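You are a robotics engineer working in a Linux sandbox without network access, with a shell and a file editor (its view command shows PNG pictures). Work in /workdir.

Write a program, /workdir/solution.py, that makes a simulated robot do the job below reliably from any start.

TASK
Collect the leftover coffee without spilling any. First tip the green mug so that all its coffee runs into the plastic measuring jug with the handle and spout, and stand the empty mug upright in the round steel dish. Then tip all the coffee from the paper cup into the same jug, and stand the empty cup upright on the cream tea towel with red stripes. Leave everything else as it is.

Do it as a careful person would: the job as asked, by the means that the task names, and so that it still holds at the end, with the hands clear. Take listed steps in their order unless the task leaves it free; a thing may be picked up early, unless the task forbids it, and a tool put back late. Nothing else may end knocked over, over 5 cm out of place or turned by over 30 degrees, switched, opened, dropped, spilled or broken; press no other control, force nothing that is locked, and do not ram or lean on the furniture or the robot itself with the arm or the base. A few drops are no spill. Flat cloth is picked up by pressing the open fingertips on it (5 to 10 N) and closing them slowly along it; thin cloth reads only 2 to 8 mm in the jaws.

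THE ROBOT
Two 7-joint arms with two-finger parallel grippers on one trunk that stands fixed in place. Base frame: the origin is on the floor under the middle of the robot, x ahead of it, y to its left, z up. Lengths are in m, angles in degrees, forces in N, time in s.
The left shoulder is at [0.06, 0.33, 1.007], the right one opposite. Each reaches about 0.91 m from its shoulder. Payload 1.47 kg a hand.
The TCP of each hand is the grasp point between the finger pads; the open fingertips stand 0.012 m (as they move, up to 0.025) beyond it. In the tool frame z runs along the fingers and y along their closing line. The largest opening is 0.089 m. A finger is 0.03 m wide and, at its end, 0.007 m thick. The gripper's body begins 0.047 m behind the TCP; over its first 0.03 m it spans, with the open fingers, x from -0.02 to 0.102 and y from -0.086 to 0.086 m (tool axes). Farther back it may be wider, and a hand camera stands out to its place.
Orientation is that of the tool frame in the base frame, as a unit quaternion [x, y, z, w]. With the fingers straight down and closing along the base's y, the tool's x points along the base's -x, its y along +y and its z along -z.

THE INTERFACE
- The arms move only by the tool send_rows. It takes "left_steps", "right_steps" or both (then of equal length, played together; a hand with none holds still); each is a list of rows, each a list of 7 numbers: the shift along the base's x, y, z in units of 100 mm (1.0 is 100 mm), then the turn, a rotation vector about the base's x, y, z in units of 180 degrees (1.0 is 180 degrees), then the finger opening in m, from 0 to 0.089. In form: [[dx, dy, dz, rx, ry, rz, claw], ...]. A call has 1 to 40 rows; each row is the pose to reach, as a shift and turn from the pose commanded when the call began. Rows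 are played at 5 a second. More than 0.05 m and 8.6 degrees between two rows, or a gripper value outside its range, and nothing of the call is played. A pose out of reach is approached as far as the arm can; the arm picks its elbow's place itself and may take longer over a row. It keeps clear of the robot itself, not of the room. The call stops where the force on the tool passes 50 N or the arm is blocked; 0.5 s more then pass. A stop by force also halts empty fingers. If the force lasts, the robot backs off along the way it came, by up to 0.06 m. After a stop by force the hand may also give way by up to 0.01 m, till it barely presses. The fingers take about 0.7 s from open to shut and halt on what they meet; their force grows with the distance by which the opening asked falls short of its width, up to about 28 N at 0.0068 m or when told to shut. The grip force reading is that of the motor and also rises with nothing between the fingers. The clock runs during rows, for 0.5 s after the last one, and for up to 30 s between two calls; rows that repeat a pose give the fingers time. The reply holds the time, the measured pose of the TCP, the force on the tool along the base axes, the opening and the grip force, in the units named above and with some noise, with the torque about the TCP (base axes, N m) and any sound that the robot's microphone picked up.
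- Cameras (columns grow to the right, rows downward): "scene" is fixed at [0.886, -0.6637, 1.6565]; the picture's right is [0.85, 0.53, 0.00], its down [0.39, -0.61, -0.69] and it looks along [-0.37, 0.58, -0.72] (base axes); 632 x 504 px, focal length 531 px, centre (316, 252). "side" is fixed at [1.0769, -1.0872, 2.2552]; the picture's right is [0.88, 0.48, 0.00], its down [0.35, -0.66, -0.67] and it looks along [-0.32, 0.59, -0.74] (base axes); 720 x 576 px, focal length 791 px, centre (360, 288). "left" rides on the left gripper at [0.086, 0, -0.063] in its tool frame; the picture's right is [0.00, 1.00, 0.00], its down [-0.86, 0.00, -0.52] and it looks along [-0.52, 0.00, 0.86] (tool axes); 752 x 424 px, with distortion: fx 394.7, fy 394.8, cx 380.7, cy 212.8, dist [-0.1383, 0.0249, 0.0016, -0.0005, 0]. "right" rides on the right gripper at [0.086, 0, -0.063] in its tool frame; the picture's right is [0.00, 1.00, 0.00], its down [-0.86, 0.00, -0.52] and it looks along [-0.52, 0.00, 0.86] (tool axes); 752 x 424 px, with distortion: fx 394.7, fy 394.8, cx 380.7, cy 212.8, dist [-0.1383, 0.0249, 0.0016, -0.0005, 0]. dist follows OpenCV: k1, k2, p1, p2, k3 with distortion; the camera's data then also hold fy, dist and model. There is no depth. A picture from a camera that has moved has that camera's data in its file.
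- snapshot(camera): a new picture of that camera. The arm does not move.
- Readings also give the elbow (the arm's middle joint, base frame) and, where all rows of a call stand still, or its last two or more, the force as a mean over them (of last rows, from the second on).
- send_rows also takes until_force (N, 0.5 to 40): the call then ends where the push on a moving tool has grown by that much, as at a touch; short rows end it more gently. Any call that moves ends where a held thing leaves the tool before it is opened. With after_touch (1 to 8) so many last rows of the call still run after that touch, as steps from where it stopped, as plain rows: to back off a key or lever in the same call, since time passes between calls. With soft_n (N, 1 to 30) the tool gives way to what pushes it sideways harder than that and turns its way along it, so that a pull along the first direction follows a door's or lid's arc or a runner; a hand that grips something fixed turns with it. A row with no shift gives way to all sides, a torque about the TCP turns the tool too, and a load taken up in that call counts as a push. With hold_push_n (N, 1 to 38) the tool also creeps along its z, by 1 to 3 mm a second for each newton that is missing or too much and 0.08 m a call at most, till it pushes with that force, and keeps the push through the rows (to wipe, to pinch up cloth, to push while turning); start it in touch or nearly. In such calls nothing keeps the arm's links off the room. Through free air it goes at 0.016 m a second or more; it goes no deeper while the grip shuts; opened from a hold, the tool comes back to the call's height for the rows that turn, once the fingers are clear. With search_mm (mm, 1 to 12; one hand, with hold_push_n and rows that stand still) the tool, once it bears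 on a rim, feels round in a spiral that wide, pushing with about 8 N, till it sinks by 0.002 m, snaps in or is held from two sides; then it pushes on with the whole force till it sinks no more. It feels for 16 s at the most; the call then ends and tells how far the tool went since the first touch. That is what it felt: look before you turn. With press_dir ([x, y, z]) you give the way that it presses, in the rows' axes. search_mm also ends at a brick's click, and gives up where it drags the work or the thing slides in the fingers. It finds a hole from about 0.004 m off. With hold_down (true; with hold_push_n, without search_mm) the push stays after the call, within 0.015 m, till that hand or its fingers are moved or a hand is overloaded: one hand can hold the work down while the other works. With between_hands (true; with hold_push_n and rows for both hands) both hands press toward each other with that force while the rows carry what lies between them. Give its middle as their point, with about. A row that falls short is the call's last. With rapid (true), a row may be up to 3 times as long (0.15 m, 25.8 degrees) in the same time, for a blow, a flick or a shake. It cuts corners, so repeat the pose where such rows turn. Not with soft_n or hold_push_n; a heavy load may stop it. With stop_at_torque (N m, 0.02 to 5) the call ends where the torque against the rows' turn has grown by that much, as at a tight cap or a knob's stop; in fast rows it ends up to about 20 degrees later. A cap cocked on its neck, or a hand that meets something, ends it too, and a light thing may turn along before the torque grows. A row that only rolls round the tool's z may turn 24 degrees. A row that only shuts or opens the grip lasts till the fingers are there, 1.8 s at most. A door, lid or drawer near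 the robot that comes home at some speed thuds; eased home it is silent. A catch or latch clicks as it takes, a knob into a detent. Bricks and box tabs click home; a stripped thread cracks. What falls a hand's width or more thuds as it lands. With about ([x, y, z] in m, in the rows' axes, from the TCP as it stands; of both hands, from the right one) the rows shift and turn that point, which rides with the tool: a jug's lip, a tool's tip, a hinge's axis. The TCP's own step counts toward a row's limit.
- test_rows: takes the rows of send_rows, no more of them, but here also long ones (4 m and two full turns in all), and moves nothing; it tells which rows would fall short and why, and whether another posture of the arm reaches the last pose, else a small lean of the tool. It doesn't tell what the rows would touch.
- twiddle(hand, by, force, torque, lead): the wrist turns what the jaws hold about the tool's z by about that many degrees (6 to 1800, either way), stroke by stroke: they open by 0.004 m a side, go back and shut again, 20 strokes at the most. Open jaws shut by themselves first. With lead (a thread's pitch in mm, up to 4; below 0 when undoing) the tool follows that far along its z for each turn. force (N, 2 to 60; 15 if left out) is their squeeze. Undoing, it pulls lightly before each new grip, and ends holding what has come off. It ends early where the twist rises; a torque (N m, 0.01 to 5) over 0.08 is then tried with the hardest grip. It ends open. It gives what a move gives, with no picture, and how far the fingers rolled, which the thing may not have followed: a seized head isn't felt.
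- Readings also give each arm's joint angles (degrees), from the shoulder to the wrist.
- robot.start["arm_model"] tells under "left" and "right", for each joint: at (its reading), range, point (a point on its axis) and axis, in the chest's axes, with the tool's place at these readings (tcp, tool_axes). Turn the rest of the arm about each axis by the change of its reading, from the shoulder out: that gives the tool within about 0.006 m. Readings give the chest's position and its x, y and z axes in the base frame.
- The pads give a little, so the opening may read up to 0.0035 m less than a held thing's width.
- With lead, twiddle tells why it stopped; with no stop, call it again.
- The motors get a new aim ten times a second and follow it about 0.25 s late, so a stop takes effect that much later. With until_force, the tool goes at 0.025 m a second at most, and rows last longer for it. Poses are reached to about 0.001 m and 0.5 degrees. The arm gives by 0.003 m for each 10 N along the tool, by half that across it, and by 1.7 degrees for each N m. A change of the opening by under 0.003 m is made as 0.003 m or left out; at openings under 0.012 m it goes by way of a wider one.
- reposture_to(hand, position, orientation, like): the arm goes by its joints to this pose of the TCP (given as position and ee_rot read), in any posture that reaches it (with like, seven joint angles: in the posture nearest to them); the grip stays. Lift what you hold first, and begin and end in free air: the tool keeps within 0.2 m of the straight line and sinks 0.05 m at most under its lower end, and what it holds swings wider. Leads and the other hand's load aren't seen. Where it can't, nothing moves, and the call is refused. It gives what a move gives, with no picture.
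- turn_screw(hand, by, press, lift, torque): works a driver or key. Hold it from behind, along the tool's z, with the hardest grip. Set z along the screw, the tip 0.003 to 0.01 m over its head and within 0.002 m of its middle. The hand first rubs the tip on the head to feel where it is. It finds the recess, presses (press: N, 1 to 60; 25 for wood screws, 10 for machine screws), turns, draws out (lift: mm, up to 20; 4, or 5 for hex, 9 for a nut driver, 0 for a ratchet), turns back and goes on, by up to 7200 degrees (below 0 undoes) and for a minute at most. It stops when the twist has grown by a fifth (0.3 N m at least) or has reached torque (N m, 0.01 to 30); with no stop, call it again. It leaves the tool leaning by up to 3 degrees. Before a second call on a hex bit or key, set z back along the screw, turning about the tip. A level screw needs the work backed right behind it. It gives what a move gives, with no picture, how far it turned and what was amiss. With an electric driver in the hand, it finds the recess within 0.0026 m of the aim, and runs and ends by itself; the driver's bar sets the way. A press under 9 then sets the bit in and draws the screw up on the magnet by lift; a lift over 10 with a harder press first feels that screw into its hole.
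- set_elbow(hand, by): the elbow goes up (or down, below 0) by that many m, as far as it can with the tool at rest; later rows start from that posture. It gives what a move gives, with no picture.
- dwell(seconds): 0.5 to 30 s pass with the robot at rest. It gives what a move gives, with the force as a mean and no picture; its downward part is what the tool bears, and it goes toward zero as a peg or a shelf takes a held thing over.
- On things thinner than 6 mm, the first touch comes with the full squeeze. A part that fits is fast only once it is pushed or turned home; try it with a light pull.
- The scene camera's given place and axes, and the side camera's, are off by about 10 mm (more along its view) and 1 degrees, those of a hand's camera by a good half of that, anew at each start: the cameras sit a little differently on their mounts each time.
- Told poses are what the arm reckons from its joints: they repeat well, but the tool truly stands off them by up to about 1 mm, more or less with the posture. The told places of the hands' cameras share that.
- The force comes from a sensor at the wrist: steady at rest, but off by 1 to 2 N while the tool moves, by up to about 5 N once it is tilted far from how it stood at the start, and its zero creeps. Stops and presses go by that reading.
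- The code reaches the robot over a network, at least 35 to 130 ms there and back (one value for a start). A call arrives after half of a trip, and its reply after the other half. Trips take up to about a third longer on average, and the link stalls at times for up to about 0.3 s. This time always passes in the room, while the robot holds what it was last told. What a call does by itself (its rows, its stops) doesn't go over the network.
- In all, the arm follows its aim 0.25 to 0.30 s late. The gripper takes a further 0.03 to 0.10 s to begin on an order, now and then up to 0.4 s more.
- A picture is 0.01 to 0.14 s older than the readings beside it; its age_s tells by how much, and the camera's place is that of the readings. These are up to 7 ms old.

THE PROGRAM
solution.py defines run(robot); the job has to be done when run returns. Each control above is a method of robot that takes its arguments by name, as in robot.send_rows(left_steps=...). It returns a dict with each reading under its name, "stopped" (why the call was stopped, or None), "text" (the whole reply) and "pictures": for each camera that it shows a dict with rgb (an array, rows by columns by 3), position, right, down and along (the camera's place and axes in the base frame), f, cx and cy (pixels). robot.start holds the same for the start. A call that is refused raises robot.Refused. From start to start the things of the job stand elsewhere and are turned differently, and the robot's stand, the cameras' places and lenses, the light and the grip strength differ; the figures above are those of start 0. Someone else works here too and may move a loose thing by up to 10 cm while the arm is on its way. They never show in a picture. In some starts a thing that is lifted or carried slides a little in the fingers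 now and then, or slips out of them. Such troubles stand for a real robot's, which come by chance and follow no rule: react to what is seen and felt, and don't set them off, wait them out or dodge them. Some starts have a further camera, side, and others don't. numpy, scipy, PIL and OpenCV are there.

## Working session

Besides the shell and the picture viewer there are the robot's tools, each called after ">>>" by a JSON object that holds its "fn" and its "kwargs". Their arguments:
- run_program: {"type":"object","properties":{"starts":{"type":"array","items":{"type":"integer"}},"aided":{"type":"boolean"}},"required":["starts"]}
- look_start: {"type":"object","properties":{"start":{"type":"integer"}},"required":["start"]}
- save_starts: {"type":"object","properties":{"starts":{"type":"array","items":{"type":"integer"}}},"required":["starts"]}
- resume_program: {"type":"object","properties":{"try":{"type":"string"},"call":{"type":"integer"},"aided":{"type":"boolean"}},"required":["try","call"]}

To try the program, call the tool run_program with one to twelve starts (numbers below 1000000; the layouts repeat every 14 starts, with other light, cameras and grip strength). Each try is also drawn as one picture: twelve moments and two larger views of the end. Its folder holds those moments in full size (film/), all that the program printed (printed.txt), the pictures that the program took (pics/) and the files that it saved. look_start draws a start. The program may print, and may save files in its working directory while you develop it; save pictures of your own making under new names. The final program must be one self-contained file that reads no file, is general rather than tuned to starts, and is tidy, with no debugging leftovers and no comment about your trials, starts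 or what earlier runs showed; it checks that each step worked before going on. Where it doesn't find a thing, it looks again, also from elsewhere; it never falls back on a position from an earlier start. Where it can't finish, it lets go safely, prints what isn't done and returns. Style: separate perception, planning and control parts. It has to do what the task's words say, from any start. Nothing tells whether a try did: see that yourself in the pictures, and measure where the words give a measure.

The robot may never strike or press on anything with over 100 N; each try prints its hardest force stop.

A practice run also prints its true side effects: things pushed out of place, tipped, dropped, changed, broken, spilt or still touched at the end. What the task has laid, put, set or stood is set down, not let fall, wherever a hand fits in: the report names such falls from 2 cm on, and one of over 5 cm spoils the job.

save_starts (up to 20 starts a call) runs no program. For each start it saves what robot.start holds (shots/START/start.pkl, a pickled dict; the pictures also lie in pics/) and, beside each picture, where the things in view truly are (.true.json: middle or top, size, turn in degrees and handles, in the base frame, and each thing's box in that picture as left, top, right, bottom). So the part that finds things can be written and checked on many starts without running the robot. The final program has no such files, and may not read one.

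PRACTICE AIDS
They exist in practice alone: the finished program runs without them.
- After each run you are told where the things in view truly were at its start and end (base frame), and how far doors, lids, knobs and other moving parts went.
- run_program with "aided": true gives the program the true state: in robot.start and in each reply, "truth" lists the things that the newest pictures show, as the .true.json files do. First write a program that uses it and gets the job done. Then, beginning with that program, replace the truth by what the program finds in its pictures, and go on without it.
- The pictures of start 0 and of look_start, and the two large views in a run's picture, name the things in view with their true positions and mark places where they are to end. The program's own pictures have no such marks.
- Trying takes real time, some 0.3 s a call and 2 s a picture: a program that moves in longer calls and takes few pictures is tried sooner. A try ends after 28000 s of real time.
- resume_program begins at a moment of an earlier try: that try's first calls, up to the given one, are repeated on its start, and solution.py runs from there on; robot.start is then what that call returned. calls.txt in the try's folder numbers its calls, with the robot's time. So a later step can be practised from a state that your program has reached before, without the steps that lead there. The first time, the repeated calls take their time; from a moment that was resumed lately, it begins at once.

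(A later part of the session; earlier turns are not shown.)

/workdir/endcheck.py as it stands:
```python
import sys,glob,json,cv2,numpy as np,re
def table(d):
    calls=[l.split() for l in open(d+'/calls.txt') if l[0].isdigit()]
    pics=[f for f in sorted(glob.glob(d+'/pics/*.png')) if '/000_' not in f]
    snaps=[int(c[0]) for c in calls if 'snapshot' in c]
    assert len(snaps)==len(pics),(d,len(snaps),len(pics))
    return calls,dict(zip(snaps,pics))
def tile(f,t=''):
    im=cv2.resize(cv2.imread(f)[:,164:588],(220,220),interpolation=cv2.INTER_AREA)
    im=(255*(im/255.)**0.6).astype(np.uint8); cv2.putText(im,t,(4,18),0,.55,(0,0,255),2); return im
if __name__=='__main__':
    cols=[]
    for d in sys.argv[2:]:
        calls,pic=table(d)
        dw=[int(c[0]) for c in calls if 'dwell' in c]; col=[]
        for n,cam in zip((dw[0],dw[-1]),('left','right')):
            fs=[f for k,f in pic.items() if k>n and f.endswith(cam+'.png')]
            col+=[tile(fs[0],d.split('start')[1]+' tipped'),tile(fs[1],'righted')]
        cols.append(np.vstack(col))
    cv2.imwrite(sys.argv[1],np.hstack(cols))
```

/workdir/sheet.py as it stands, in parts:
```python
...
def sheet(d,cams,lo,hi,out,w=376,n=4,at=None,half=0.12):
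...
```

View /workdir/runs/020_start81234/film.png

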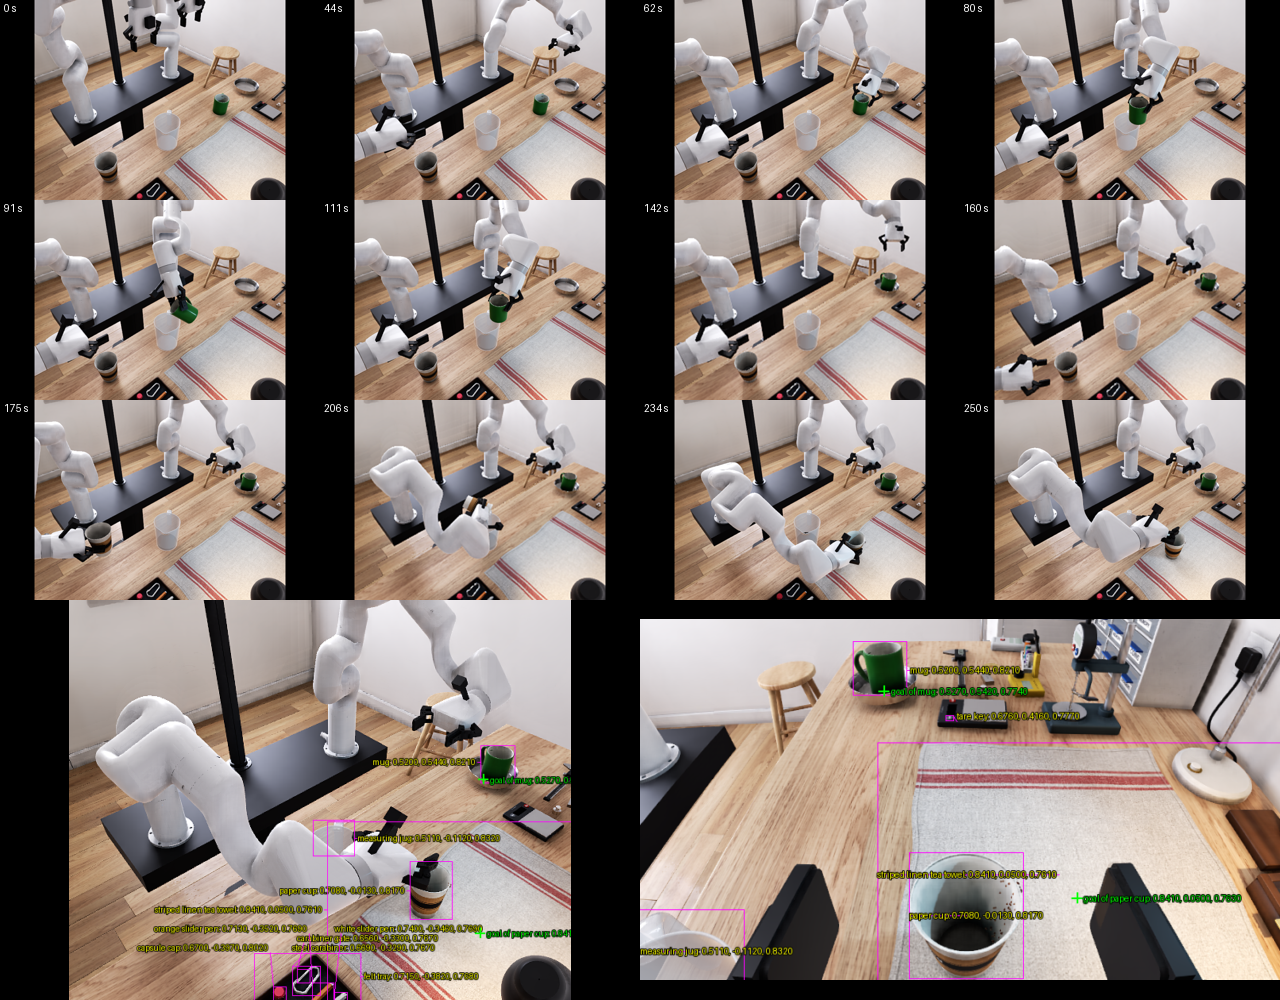

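```bash
cd /workdir && python3 endcheck.py v/e20.png runs/020*; cat sheet.py; ls runs/020_start81234 runs/020_start81234/pics | head -30; sed -n 95,185p runs/020_start81234/calls.txt | cut -c1-220
```

```text
import cv2,numpy as np,json
from endcheck import table
def crop(f,p,half,s):
    j=json.load(open(f[:-4]+'.json')); l=np.array([j['right'],j['down'],j['along']])@(np.array(p)-j['position'])
    u=l[:2]/l[2]*j['f']+[j['cx'],j['cy']]; r=half*j['f']/l[2]
    return cv2.warpAffine(cv2.imread(f),np.array([[s/r,0,s-u[0]*s/r],[0,s/r,s-u[1]*s/r]]),(2*s,2*s),flags=cv2.INTER_CUBIC)
def sheet(d,cams,lo,hi,out,w=376,n=4,at=None,half=0.12):
    calls,pic=table(d); t={int(c[0]):c[1] for c in calls}; ims=[]
    for cam in cams:
        for k,f in pic.items():
            if lo<=k<=hi and f.endswith(cam+'.png'):
                if at is None: im=cv2.resize(cv2.imread(f),(w,int(w*424/752)),interpolation=cv2.INTER_AREA)
                elif cam in at[1]: im=crop(f,at[0],half,w//2)
                else: im=cv2.resize(cv2.imread(f)[:,164:588],(w//2*2,)*2,interpolation=cv2.INTER_AREA)
                im=(255*(im/255.)**0.75).astype(np.uint8)
                cv2.putText(im,f'{k} {t[k]}s {cam}',(4,18),0,.55,(0,0,255),2); ims.append(im)
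    while len(ims)%n: ims.append(ims[0]*0)
    cv2.imwrite(out,np.vstack([np.hstack(ims[i:i+n]) for i in range(0,len(ims),n)]))
runs/020_start81234:
calls.txt
film
film.png
pics
printed.txt
solution.py

runs/020_start81234/pics:
000_left.json
000_left.png
000_right.json
000_right.png
000_scene.json
000_scene.png
000_side.json
000_side.png
004_scene.json
004_scene.png
005_right.json
005_right.png
006_left.json
006_left.png
007_side.json
007_side.png
010_scene.json
010_scene.png
011_right.json
011_right.png
012_left.json
95 142.2 s snapshot
96 142.3 s snapshot
97 144.5 s reposture_to
98 149.8 s reposture_to
99 149.9 s snapshot
100 149.9 s snapshot
101 150.0 s snapshot
102 150.1 s snapshot
103 159.7 s send_rows
104 159.8 s snapshot
105 159.8 s snapshot
106 159.9 s snapshot
107 160.0 s snapshot
108 164.8 s send_rows
109 164.9 s snapshot
110 164.9 s snapshot
111 165.0 s snapshot
112 165.1 s snapshot
113 167.5 s send_rows
114 169.3 s send_rows
115 169.4 s snapshot
116 169.4 s snapshot
117 169.5 s snapshot
118 169.6 s snapshot
119 174.7 s send_rows
120 174.8 s snapshot
121 174.8 s snapshot
122 174.9 s snapshot
123 174.9 s snapshot
124 183.6 s send_rows
125 183.6 s snapshot
126 183.7 s snapshot
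127 183.8 s snapshot
128 183.9 s snapshot
129 186.4 s send_rows
130 190.2 s send_rows
131 190.2 s snapshot
132 190.3 s snapshot
133 190.3 s snapshot
134 190.4 s snapshot
135 195.2 s send_rows
136 195.3 s snapshot
137 195.4 s snapshot
138 195.4 s snapshot
139 195.5 s snapshot
140 203.0 s send_rows
141 206.0 s dwell
142 206.1 s snapshot
143 206.2 s snapshot
144 206.2 s snapshot
145 206.3 s snapshot
146 214.3 s send_rows
147 214.8 s snapshot
148 214.9 s snapshot
149 214.9 s snapshot
150 215.0 s snapshot
151 221.7 s send_rows
152 221.8 s snapshot
153 221.8 s snapshot
154 221.9 s snapshot
155 222.0 s snapshot
156 226.4 s send_rows
157 226.5 s snapshot
158 226.6 s snapshot
159 226.6 s snapshot
160 226.7 s snapshot
161 230.0 s send_rows
162 234.4 s send_rows
163 234.5 s snapshot
164 234.6 s snapshot
165 234.6 s snapshot
166 234.7 s snapshot
167 237.8 s dwell
168 237.9 s snapshot
169 237.9 s snapshot
170 238.0 s snapshot
171 238.1 s snapshot
172 241.3 s send_rows
173 244.3 s send_rows
174 247.5 s send_rows
175 247.5 s snapshot
176 247.6 s snapshot
177 247.7 s snapshot
178 247.7 s snapshot
179 249.2 s snapshot
180 249.3 s snapshot
181 249.5 s snapshot
182 249.5 s snapshot
```

```bash
cd /workdir && sed -n 95,185p runs/020_start81236/calls.txt | cut -c1-220
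```

```text
95 151.1 s snapshot
96 151.2 s snapshot
97 151.3 s snapshot
98 157.8 s reposture_to
99 162.4 s reposture_to
100 162.5 s snapshot
101 162.6 s snapshot
102 162.7 s snapshot
103 162.8 s snapshot
104 171.5 s send_rows
105 171.6 s snapshot
106 171.7 s snapshot
107 171.8 s snapshot
108 171.9 s snapshot
109 176.8 s send_rows
110 176.9 s snapshot
111 176.9 s snapshot
112 177.0 s snapshot
113 177.1 s snapshot
114 180.2 s send_rows
115 182.7 s send_rows
116 184.3 s dwell
117 184.4 s snapshot
118 184.5 s snapshot
119 184.6 s snapshot
120 184.7 s snapshot
121 187.8 s send_rows
122 191.2 s send_rows
123 191.3 s snapshot
124 191.4 s snapshot
125 191.5 s snapshot
126 191.6 s snapshot
127 200.3 s send_rows
128 200.4 s snapshot
129 200.5 s snapshot
130 200.6 s snapshot
131 200.7 s snapshot
132 205.8 s send_rows
133 205.9 s snapshot
134 206.0 s snapshot
135 206.1 s snapshot
136 206.2 s snapshot
137 210.5 s send_rows
138 210.6 s snapshot
139 210.7 s snapshot
140 210.8 s snapshot
141 210.8 s snapshot
142 218.6 s send_rows
143 221.7 s dwell
144 221.8 s snapshot
145 221.9 s snapshot
146 222.0 s snapshot
147 222.1 s snapshot
148 230.2 s send_rows
149 230.7 s snapshot
150 230.8 s snapshot
151 230.9 s snapshot
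152 231.0 s snapshot
153 233.5 s send_rows
154 240.7 s send_rows
155 240.8 s snapshot
156 240.9 s snapshot
157 241.0 s snapshot
158 241.1 s snapshot
159 245.4 s send_rows
160 245.4 s snapshot
161 245.6 s snapshot
162 245.7 s snapshot
163 245.7 s snapshot
164 248.2 s send_rows
165 252.4 s send_rows
166 252.4 s snapshot
167 252.5 s snapshot
168 252.6 s snapshot
169 252.7 s snapshot
170 256.0 s send_rows
171 258.8 s send_rows
172 261.2 s send_rows
173 261.3 s snapshot
174 261.4 s snapshot
175 261.5 s snapshot
176 261.6 s snapshot
177 263.2 s snapshot
178 263.3 s snapshot
179 263.4 s snapshot
180 263.5 s snapshot
```

```bash
cd /workdir && python3 -c "
from sheet import sheet
sheet('runs/020_start81234',['right','left','scene','side'],152,171,'v/s1.png',w=360,n=4,at=([0.708,-0.013,0.85],['left','scene','side']),half=0.13)
sheet('runs/020_start81236',['right','left','scene','side'],105,126,'v/s2.png',w=360,n=4,at=([0.425,-0.356,0.85],['left','scene','side']),half=0.15)
"
```

```text
(no output)
```

View /workdir/v/s1.png

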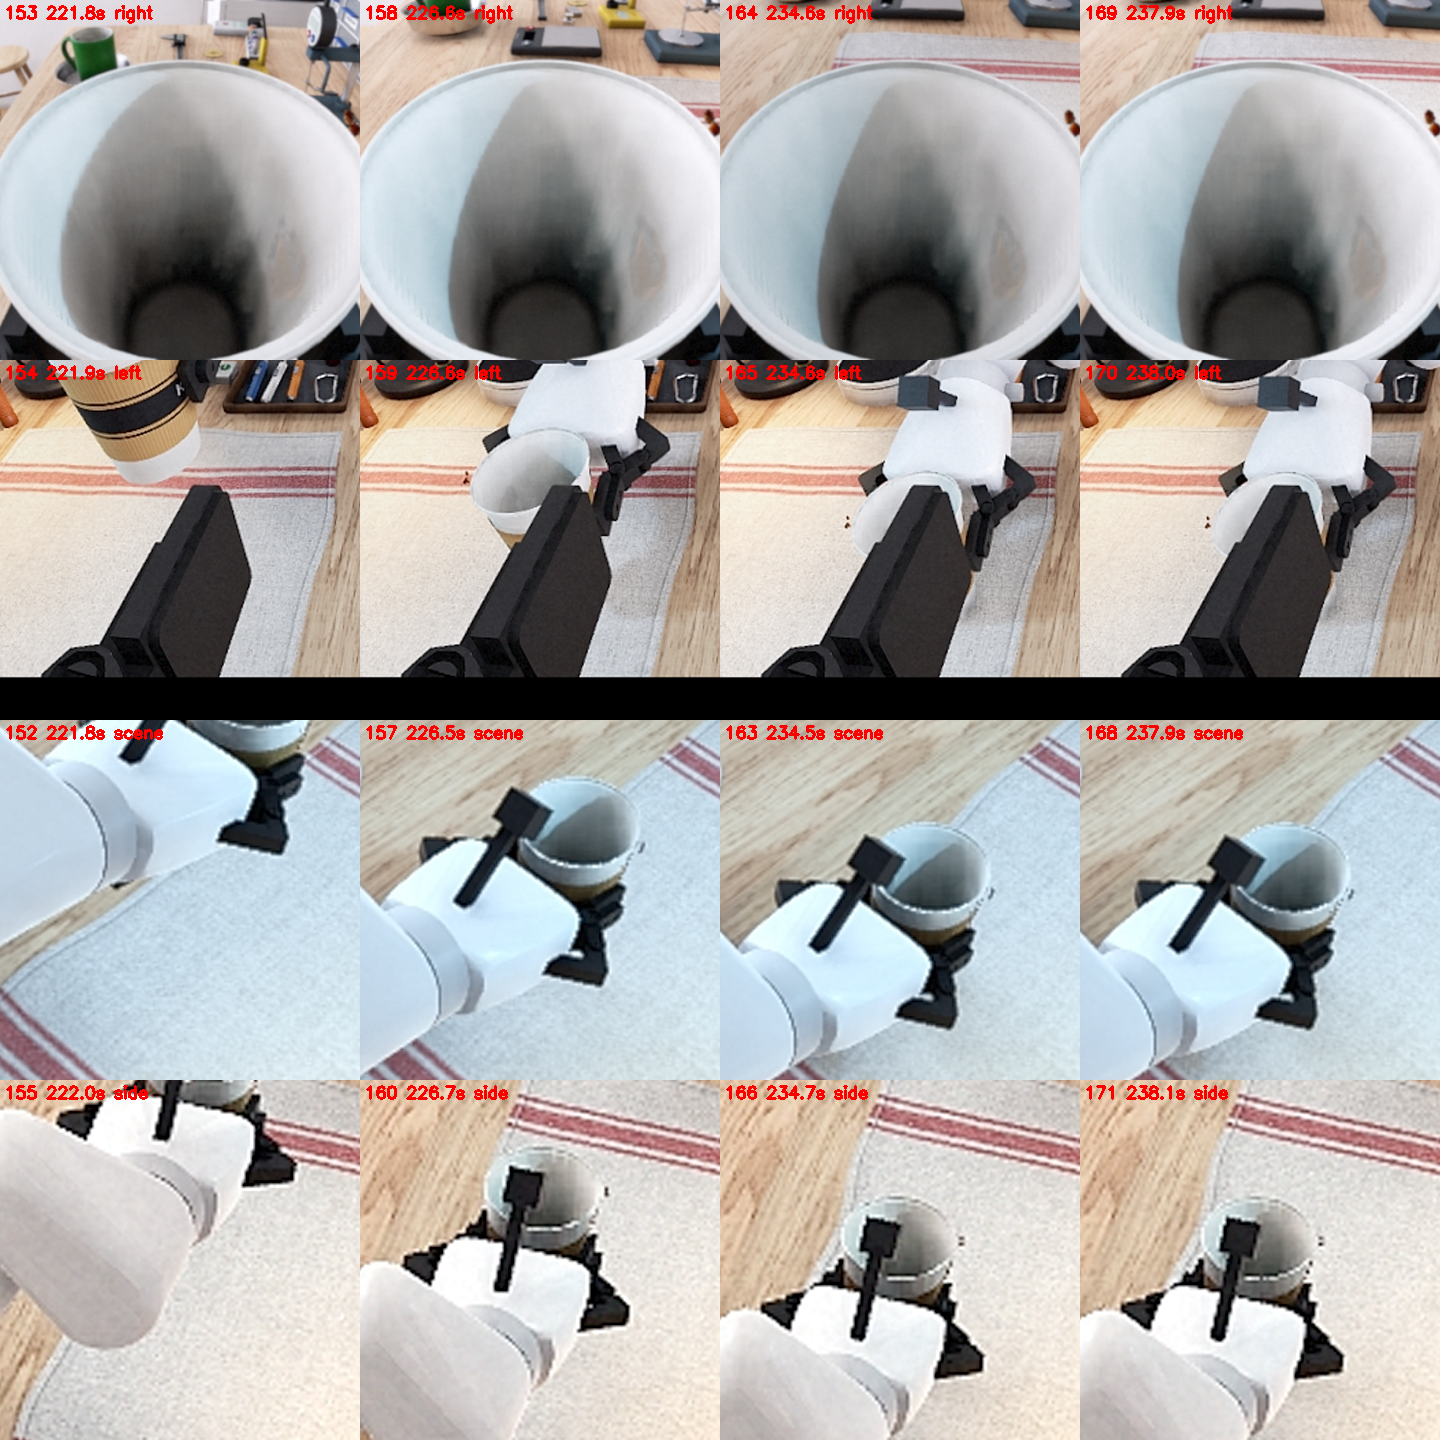

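View /workdir/v/s2.png

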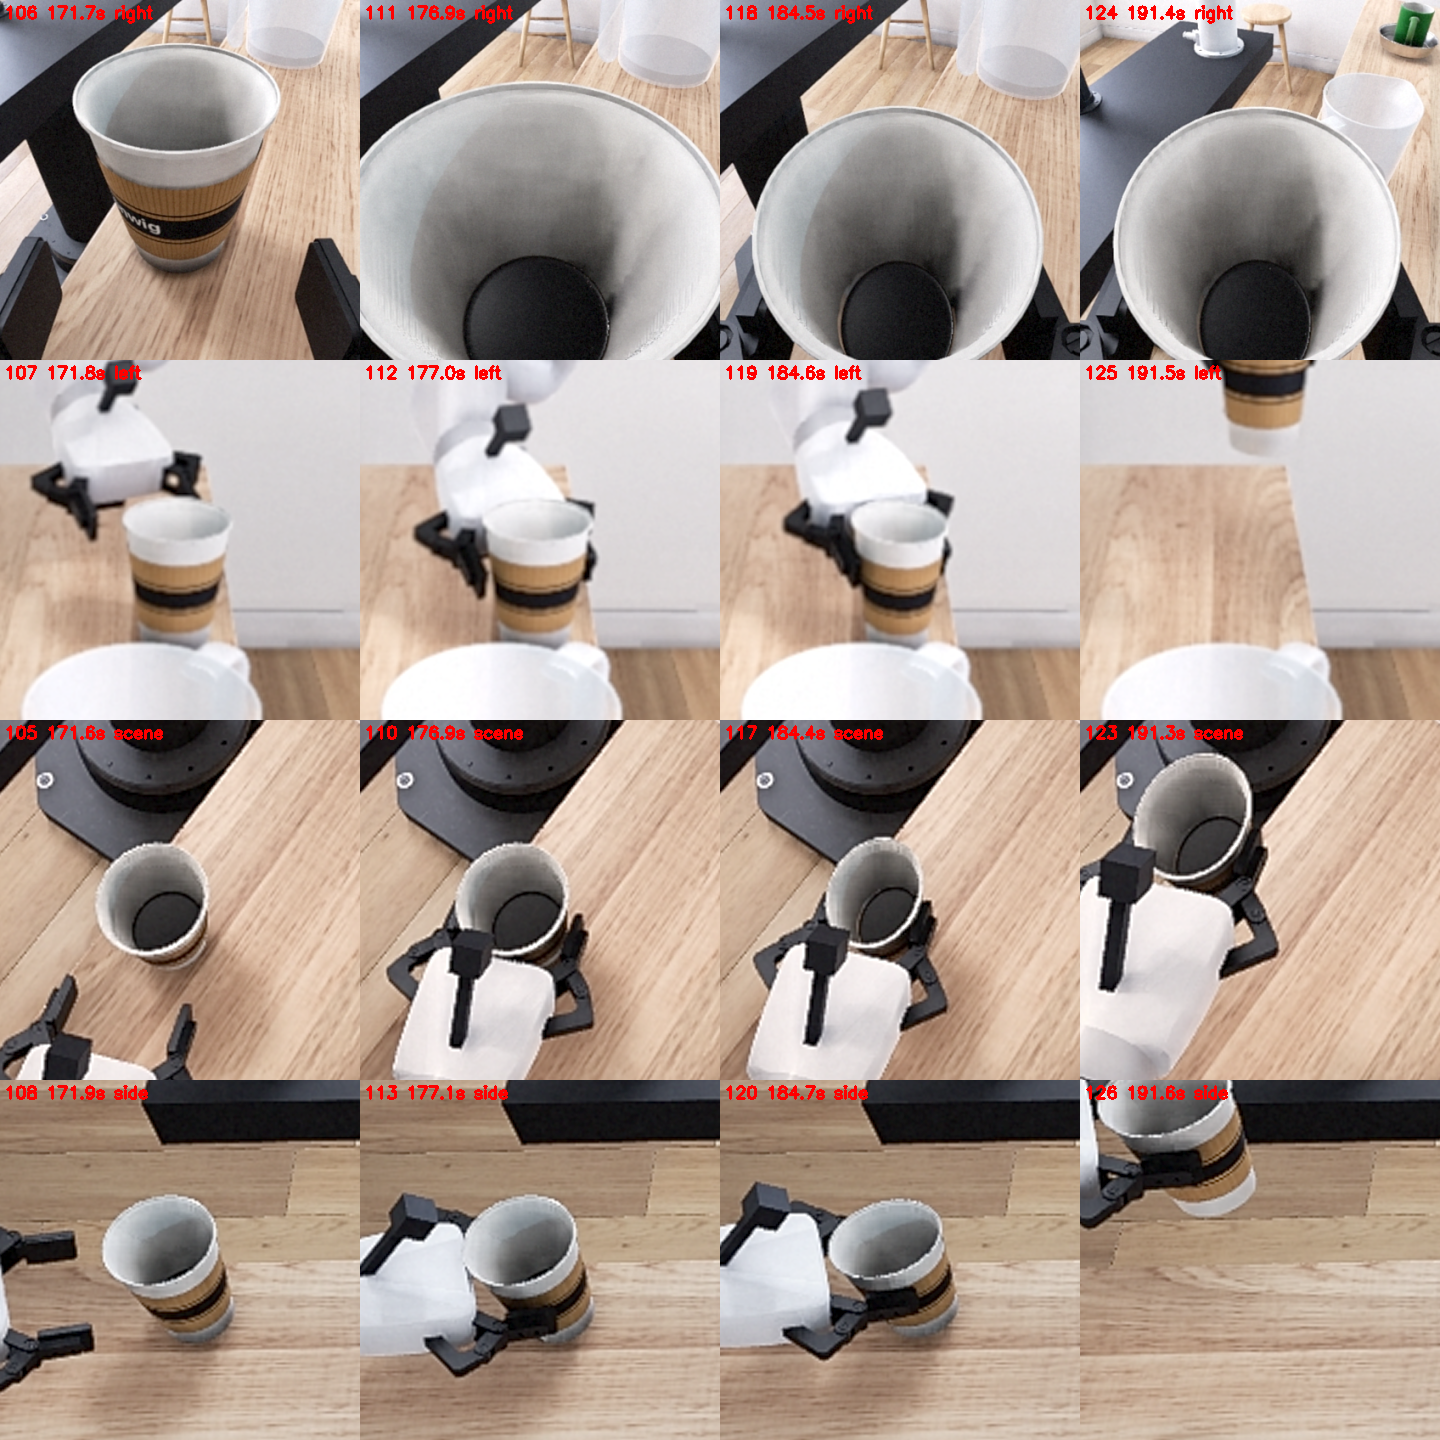

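View /workdir/v/e20.png

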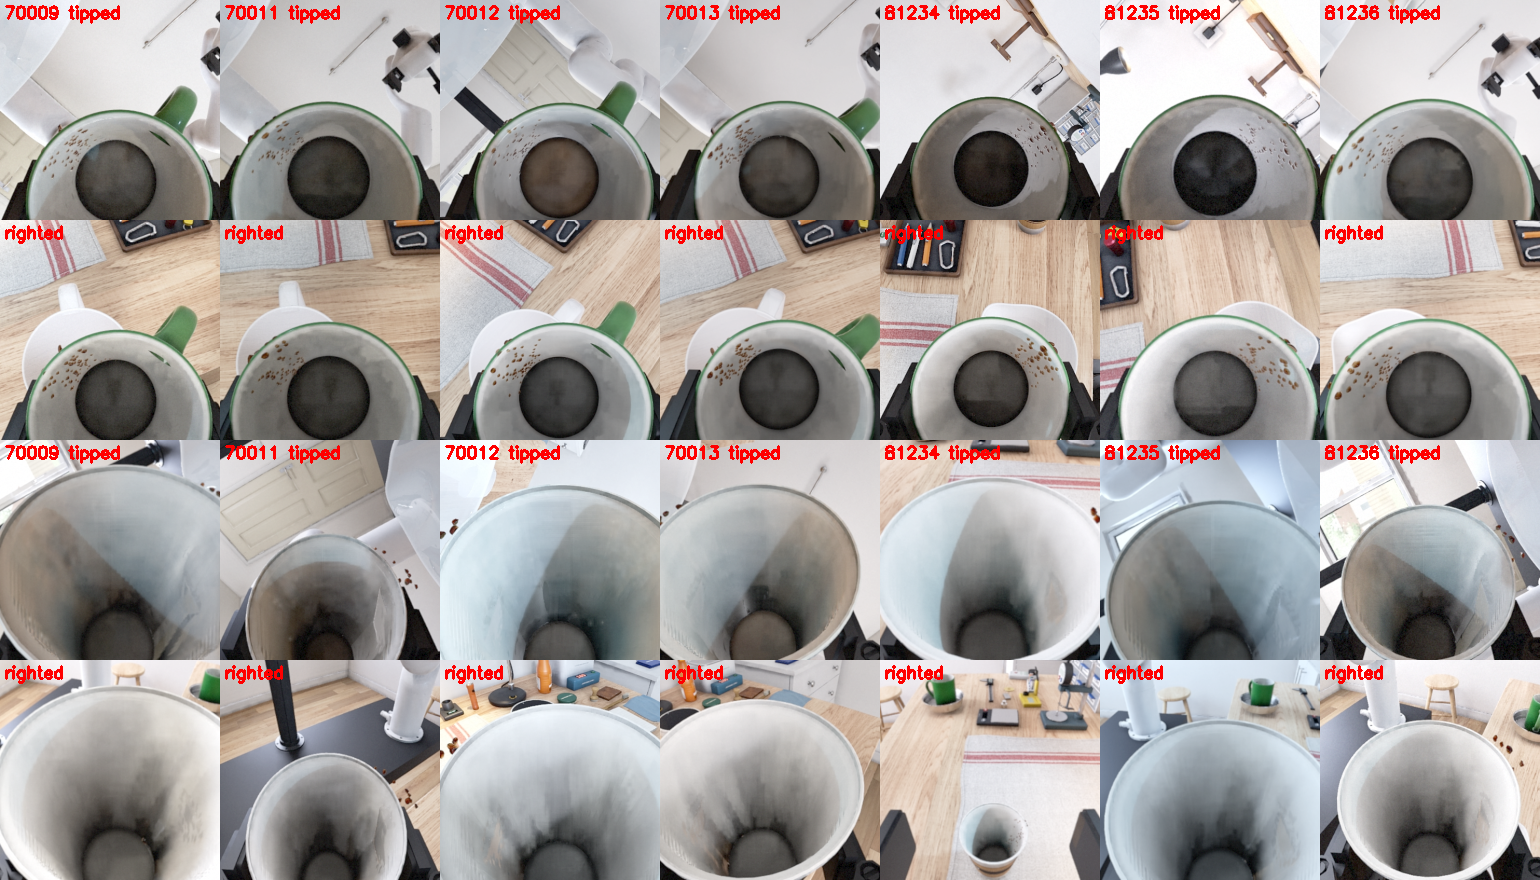

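```bash
cd /workdir && cat src/dev.py; echo ------; cat src/faults.py; echo ------; cat src/scen.py; ls; ls runs | awk -F_ '{print $1}' | uniq -c; ls runs/*/trace.txt | tail -30
```

```text
# ---------------------------------------------------------------- practice logging
import pickle as _pk, sys as _sys, time as _time, traceback as _tb
_KEEP=('mug','measuring jug','paper cup','parts dish','striped linen tea towel')
_NAMES={MUG:('mug',0.019),JUG:('measuring jug',0.015),CUP:('paper cup',0),DISH:('parts dish',0)}
_F=[None]
def _w(*a): print(*a,file=_F[0])
class _Proxy:
    def __init__(s,r): s.r=r; s.start=r.start; s.Refused=r.Refused; s.n=0; s.log=[]; s.last={}; s.truth={}; s.job=None; s.note(r.start,'start',{})
    def report(s):
        j=s.job
        if not LOG or not j.world: return
        out=[]
        for sh,t in j.world.things.items():
            n,off=_NAMES[sh]; g=s.truth.get(n)
            if g is None: out.append('%s %s y%d f%d'%(sh.name[-3:],t.rim[:2],t.yaw/DEG,t.fit*100)); continue
            y=g['yaw']*DEG if off else 0.; c=np.array(g.get('centre',g.get('top')))-off*heading(y)
            out.append('%s e%.0f%s f%d'%(sh.name[-3:],length((t.rim-c)[:2])*1000,' y%d'%(wrap(t.yaw-y)/DEG) if off else '',t.fit*100))
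        for a in j.arms:
            if a.load:
                sh=a.load.shape; n,off=_NAMES[sh]; g=s.truth.get(n); P=a.load.pose(a.tool); h=a.load.hold; g0=GRIPS[sh].hold()
                out.append('HELD slip(%.0f,%.0f,%.0f|%.0f)'%(*(place_of(g0)-place_of(h))*1000,turn_between(g0,h)[1]/DEG))
                if g:
                    e=(apply(P,(off*heading(a.load.handle)-sh.height/2*UP)[None])[0]-g['centre'])@P[:3,:3]*1000
                    out.append('err(%.0f,%.0f,%.0f|%.0f)'%(*e,np.degrees(np.arccos(min(1,P[2,2])))-g['tilt']))
        _w('      fits',' '.join('%d'%(f*100) for f in LOG),'|',' | '.join(out)); LOG.clear()
    def note(s,rep,name,kw):
        e={k:v for k,v in rep.items() if k not in('pictures','truth','text')}
        e['pictures']={c:{k:v for k,v in p.items() if k!='rgb'} for c,p in rep.get('pictures',{}).items()}
        e['truth']={t['name']:t for t in rep.get('truth',[]) if t['name'] in _KEEP}; s.truth.update(e['truth'])
        f=_sys._getframe(2); st=[]
        while f:
            if f.f_code.co_name not in('call','play','follow','_run','run','carry_out','<listcomp>') and isinstance(f.f_locals.get('self'),(Job,Arm)): st.append(f.f_code.co_name)
            f=f.f_back
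        e.update(n=s.n,call=name,stack=st[::-1],kw=kw)
        if s.job and name=='snapshot':
            e['arms']=[dict(side=a.side,tool=a.tool,joints=a.joints,width=float(a.width),load=a.load and (a.load.shape.name,a.load.hold,a.load.handle)) for a in s.job.arms]
            w=s.job.world; e['world']=w and dict(table=w.table,things={k.name:(t.rim,t.yaw) for k,t in w.things.items()})
        s.log.append(e)
        held=[a.load.shape.name for a in s.job.arms if a.load] if s.job else []
        for k,t in e['truth'].items():
            c=np.array(t.get('centre',t.get('top'))); o=s.last.get(k); s.last[k]=c
            if o is not None and length(c-o)>0.0025 and not any(k in h for h in held):
                for p in (_w,print): p('   TRUTH',k,o,'->',c,'yaw',t.get('yaw'),'tilt',t.get('tilt'),'call',s.n,e['stack'][1:])
        if name not in('snapshot','start'):
            sd=kw.get('hand') or ('left' if 'left_steps' in kw else 'right' if 'right_steps' in kw else None) or next((a.side for a in s.job.arms if a.load),'left')
            _w(s.n,'t',rep['clock'],'/'.join(e['stack'][1:]),sd,rep[sd+'_position'],np.round(rep[sd+'_joint angles']).astype(int).tolist(),'F',rep[sd+'_force'],'w',rep[sd+'_width'],rep[sd+'_gripper_force'],(rep['stopped'] or '')[:70],rep.get('sound') or '')
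    def __getattr__(s,name):
        def call(**kw):
            s.report()
            try: rep=getattr(s.r,name)(**kw)
            except s.Refused as x: print('REFUSED',name,x); _w('REFUSED',name,x); raise
            s.n+=1; s.note(rep,name,kw); return rep
        return call
_run=run
def run(robot):
    np.set_printoptions(precision=4,suppress=True,linewidth=170); _F[0]=open('trace.txt','w')
    p=_Proxy(robot); init=Job.__init__
    def hook(self,r): init(self,r); p.job=self
    Job.__init__=hook; t=_time.process_time()
    try: _run(p)
    except Exception: print('CRASH',_tb.format_exc())
    finally:
        p.report(); Job.__init__=init; print('cpu %.0f s, calls %d, clock %.0f'%(_time.process_time()-t,p.n,max(e.get('clock',0) for e in p.log))); _pk.dump(p.log,open('log.pkl','wb')); _F[0].close()
------

# ---------------------------------------------------------------- practice faults
import inspect as _in
_run2=run
def _stack(): 
    f=_sys._getframe(1); out=[]
    while f: out.append(f.f_code.co_name); f=f.f_back
    return out
class _Hide:
    """robot with faults"""
    def __init__(s,r,cfg):
        s.r=r; s.Refused=r.Refused; s.cfg=cfg; s.start=dict(r.start); s.count={}
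        if cfg.get('noside'): s.start['pictures']={k:v for k,v in r.start['pictures'].items() if k!='side'}
    def __getattr__(s,name):
        def call(**kw):
            st=_stack()
            if name=='send_rows':
                key='left_steps' if 'left_steps' in kw else 'right_steps'
                for tag,(need,nth,kind) in s.cfg.get('events',{}).items():
                    if all(n in st for n in need):
                        s.count[tag]=s.count.get(tag,0)+1
                        if s.count[tag]==nth:
                            print('FAULT',tag); _w('FAULT',tag); rows=kw[key]
                            if kind=='drop':
                                c=rows[0][6]; s.r.send_rows(**{key:[[0]*6+[0.089]]*4})
                                kw[key]=[r[:6]+[0.089 if i<len(rows)-4 else c] for i,r in enumerate(rows)]
                            if kind=='alarm':
                                kw[key]=rows[:len(rows)*2//3]; rep=dict(s.r.send_rows(**kw)); rep['stopped']='a held thing left the tool'; return rep
                            if kind=='refuse': raise s.Refused('injected')
            return getattr(s.r,name)(**kw)
        return call
def run(robot):
    global locate,LOOK_TILTS
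    seed=int(robot.start['pictures']['scene']['rgb'].sum())%100000; rng=np.random.default_rng(seed)
    y=[t for t in robot.start['truth'] if t['name']=='mug'][0]['yaw']
    cfg=min(SCEN.items(),key=lambda kv:abs(kv[0]-y))[1]; print('CFG',cfg)
    real=locate; fake={}; n={}; blind={}
    def loc(shape,views,world,anywhere=False):
        st=_stack(); k=shape.name[-3:].strip()
        if k in cfg.get('blind',{}):
            need,times=cfg['blind'][k]
            if need in st and blind.get(k,0)<times: blind[k]=blind.get(k,0)+1; print('BLIND',k); return None
        if k in cfg.get('move',{}) and fake.get(k)!='done':
            need,nth,ang,dist=cfg['move'][k]
            if all(x in st for x in need): n[k]=n.get(k,0)+1
            if n.get(k,0)>=nth:
                fake[k]='done'; r=real(shape,views,world,anywhere); print('MOVED',k,world.things[shape].rim,'->',r and r.rim); return r
            if k not in fake:
                t=real(shape,views,world,anywhere)
                fake[k]=replace(t,rim=t.rim+dist*heading(ang*DEG),yaw=t.yaw+rng.uniform(-.5,.5)*bool(shape.handle))
            return fake[k]
        return real(shape,views,world,anywhere)
    locate=loc; tilts=LOOK_TILTS; look=Job.look
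    if cfg.get('stream'):
        LOOK_TILTS=tuple(np.array([30,55,70,80,90])*DEG); tip=Job.tip_out
        def tip_out(self,arm,direction,slant):
            def look2(self):
                r=look(self); v=next(v for v in self.views if v.camera.name==arm.side)
                x=is_running(arm.load,arm.tool,slant,v); print('STREAM',arm.load.shape.name,round(np.degrees(np.arccos(arm.load.pose(arm.tool)[2,2]))),x,LOG[-1]); return r
            Job.look=look2
            try: return tip(self,arm,direction,slant)
            finally: Job.look=look
        Job.tip_out=tip_out
    try: _run2(_Hide(robot,cfg))
    finally:
        locate=real; LOOK_TILTS=tilts
        if cfg.get('stream'): Job.tip_out=tip
------
SCEN={
 # layout 3
 82:dict(noside=1,move=dict(mug=(['pick_up','confirm'],1,100,.09),jug=(['tip_out'],1,200,.09),ish=(['put_down','confirm'],1,-60,.07),cup=(['pick_up','confirm'],5,180,.06))),
 # layout 9
 -13:dict(noside=1,stream=1),
 # layout 10
 -133:dict(noside=1,events=dict(drop=(['close_on','raise_load'],1,'drop'),alarm=(['put_down','carry','follow'],2,'alarm'))),
 # layout 12
 -156:dict(noside=1,blind=dict(jug=('pour',3),cup=('survey',2)),events=dict(refuse=(['tip_out'],9,'refuse'))),
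}
V.pkl
__pycache__
base.py
bk.py
c1.py
c2.py
c3.py
cam.py
common.py
endcheck.py
ex1.py
exp_grip.py
good_v1.py
good_v2.py
inhand.py
kin.py
lib.py
mk.sh
mont.py
off.py
pics
runs
sheet.py
shots
sl.py
solution.py
src
src_v1
start0
summ.py
t_cal.py
t_cls.py
t_col.py
t_err.py
t_fit.py
t_floor.py
t_floor2.py
t_floor3.py
t_fp.py
t_hand.py
t_jh.py
t_jh2.py
t_jh3.py
t_loc.py
t_mem.py
t_mv.py
t_mv2.py
t_ov.py
t_plan.py
t_sc.py
t_share.py
t_sv.py
t_tow.py
t_trk.py
t_x.py
v
      1 002
      1 003
      1 004
      1 005
      6 006
      2 007
      6 008
      8 009
      4 010
     12 011
      7 012
      7 013
      7 014
      7 015
      7 016
      1 017
      1 018
      1 019
      7 020
runs/007_start11/trace.txt
runs/007_start8/trace.txt
runs/008_start10/trace.txt
runs/008_start12/trace.txt
runs/008_start13/trace.txt
runs/008_start18/trace.txt
runs/008_start3/trace.txt
runs/008_start9/trace.txt
runs/009_start101/trace.txt
runs/009_start102/trace.txt
runs/009_start103/trace.txt
runs/009_start104/trace.txt
runs/009_start105/trace.txt
runs/009_start106/trace.txt
runs/009_start107/trace.txt
runs/009_start108/trace.txt
runs/010_start143/trace.txt
runs/010_start149/trace.txt
runs/010_start150/trace.txt
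runs/010_start152/trace.txt
```

```bash
cd /workdir && grep -n "LOG" src/*.py | grep -v "^src/dev" | head -40; cat endcheck.py; grep -l "not seen" runs/*/printed.txt; grep -l "slipped" runs/*/printed.txt
```

```text
src/1_see.py:13:LOG = []
src/1_see.py:338:    LOG.append(fit)
src/1_see.py:372:        LOG.append(fit)
src/1_see.py:385:    LOG.append(wet[2] - clean[2])
src/1_see.py:410:    LOG.append(fit)
src/faults.py:59:                x=is_running(arm.load,arm.tool,slant,v); print('STREAM',arm.load.shape.name,round(np.degrees(np.arccos(arm.load.pose(arm.tool)[2,2]))),x,LOG[-1]); return r
import sys,glob,json,cv2,numpy as np,re
def table(d):
    calls=[l.split() for l in open(d+'/calls.txt') if l[0].isdigit()]
    pics=[f for f in sorted(glob.glob(d+'/pics/*.png')) if '/000_' not in f]
    snaps=[int(c[0]) for c in calls if 'snapshot' in c]
    assert len(snaps)==len(pics),(d,len(snaps),len(pics))
    return calls,dict(zip(snaps,pics))
def tile(f,t=''):
    im=cv2.resize(cv2.imread(f)[:,164:588],(220,220),interpolation=cv2.INTER_AREA)
    im=(255*(im/255.)**0.6).astype(np.uint8); cv2.putText(im,t,(4,18),0,.55,(0,0,255),2); return im
if __name__=='__main__':
    cols=[]
    for d in sys.argv[2:]:
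        calls,pic=table(d)
        dw=[int(c[0]) for c in calls if 'dwell' in c]; col=[]
        for n,cam in zip((dw[0],dw[-1]),('left','right')):
            fs=[f for k,f in pic.items() if k>n and f.endswith(cam+'.png')]
            col+=[tile(fs[0],d.split('start')[1]+' tipped'),tile(fs[1],'righted')]
        cols.append(np.vstack(col))
    cv2.imwrite(sys.argv[1],np.hstack(cols))
runs/010_start150/printed.txt
runs/020_start81234/printed.txt
runs/006_start4/printed.txt
runs/010_start150/printed.txt
runs/013_start3023/printed.txt
runs/014_start504126/printed.txt
runs/016_start70008/printed.txt
runs/020_start81236/printed.txt
```

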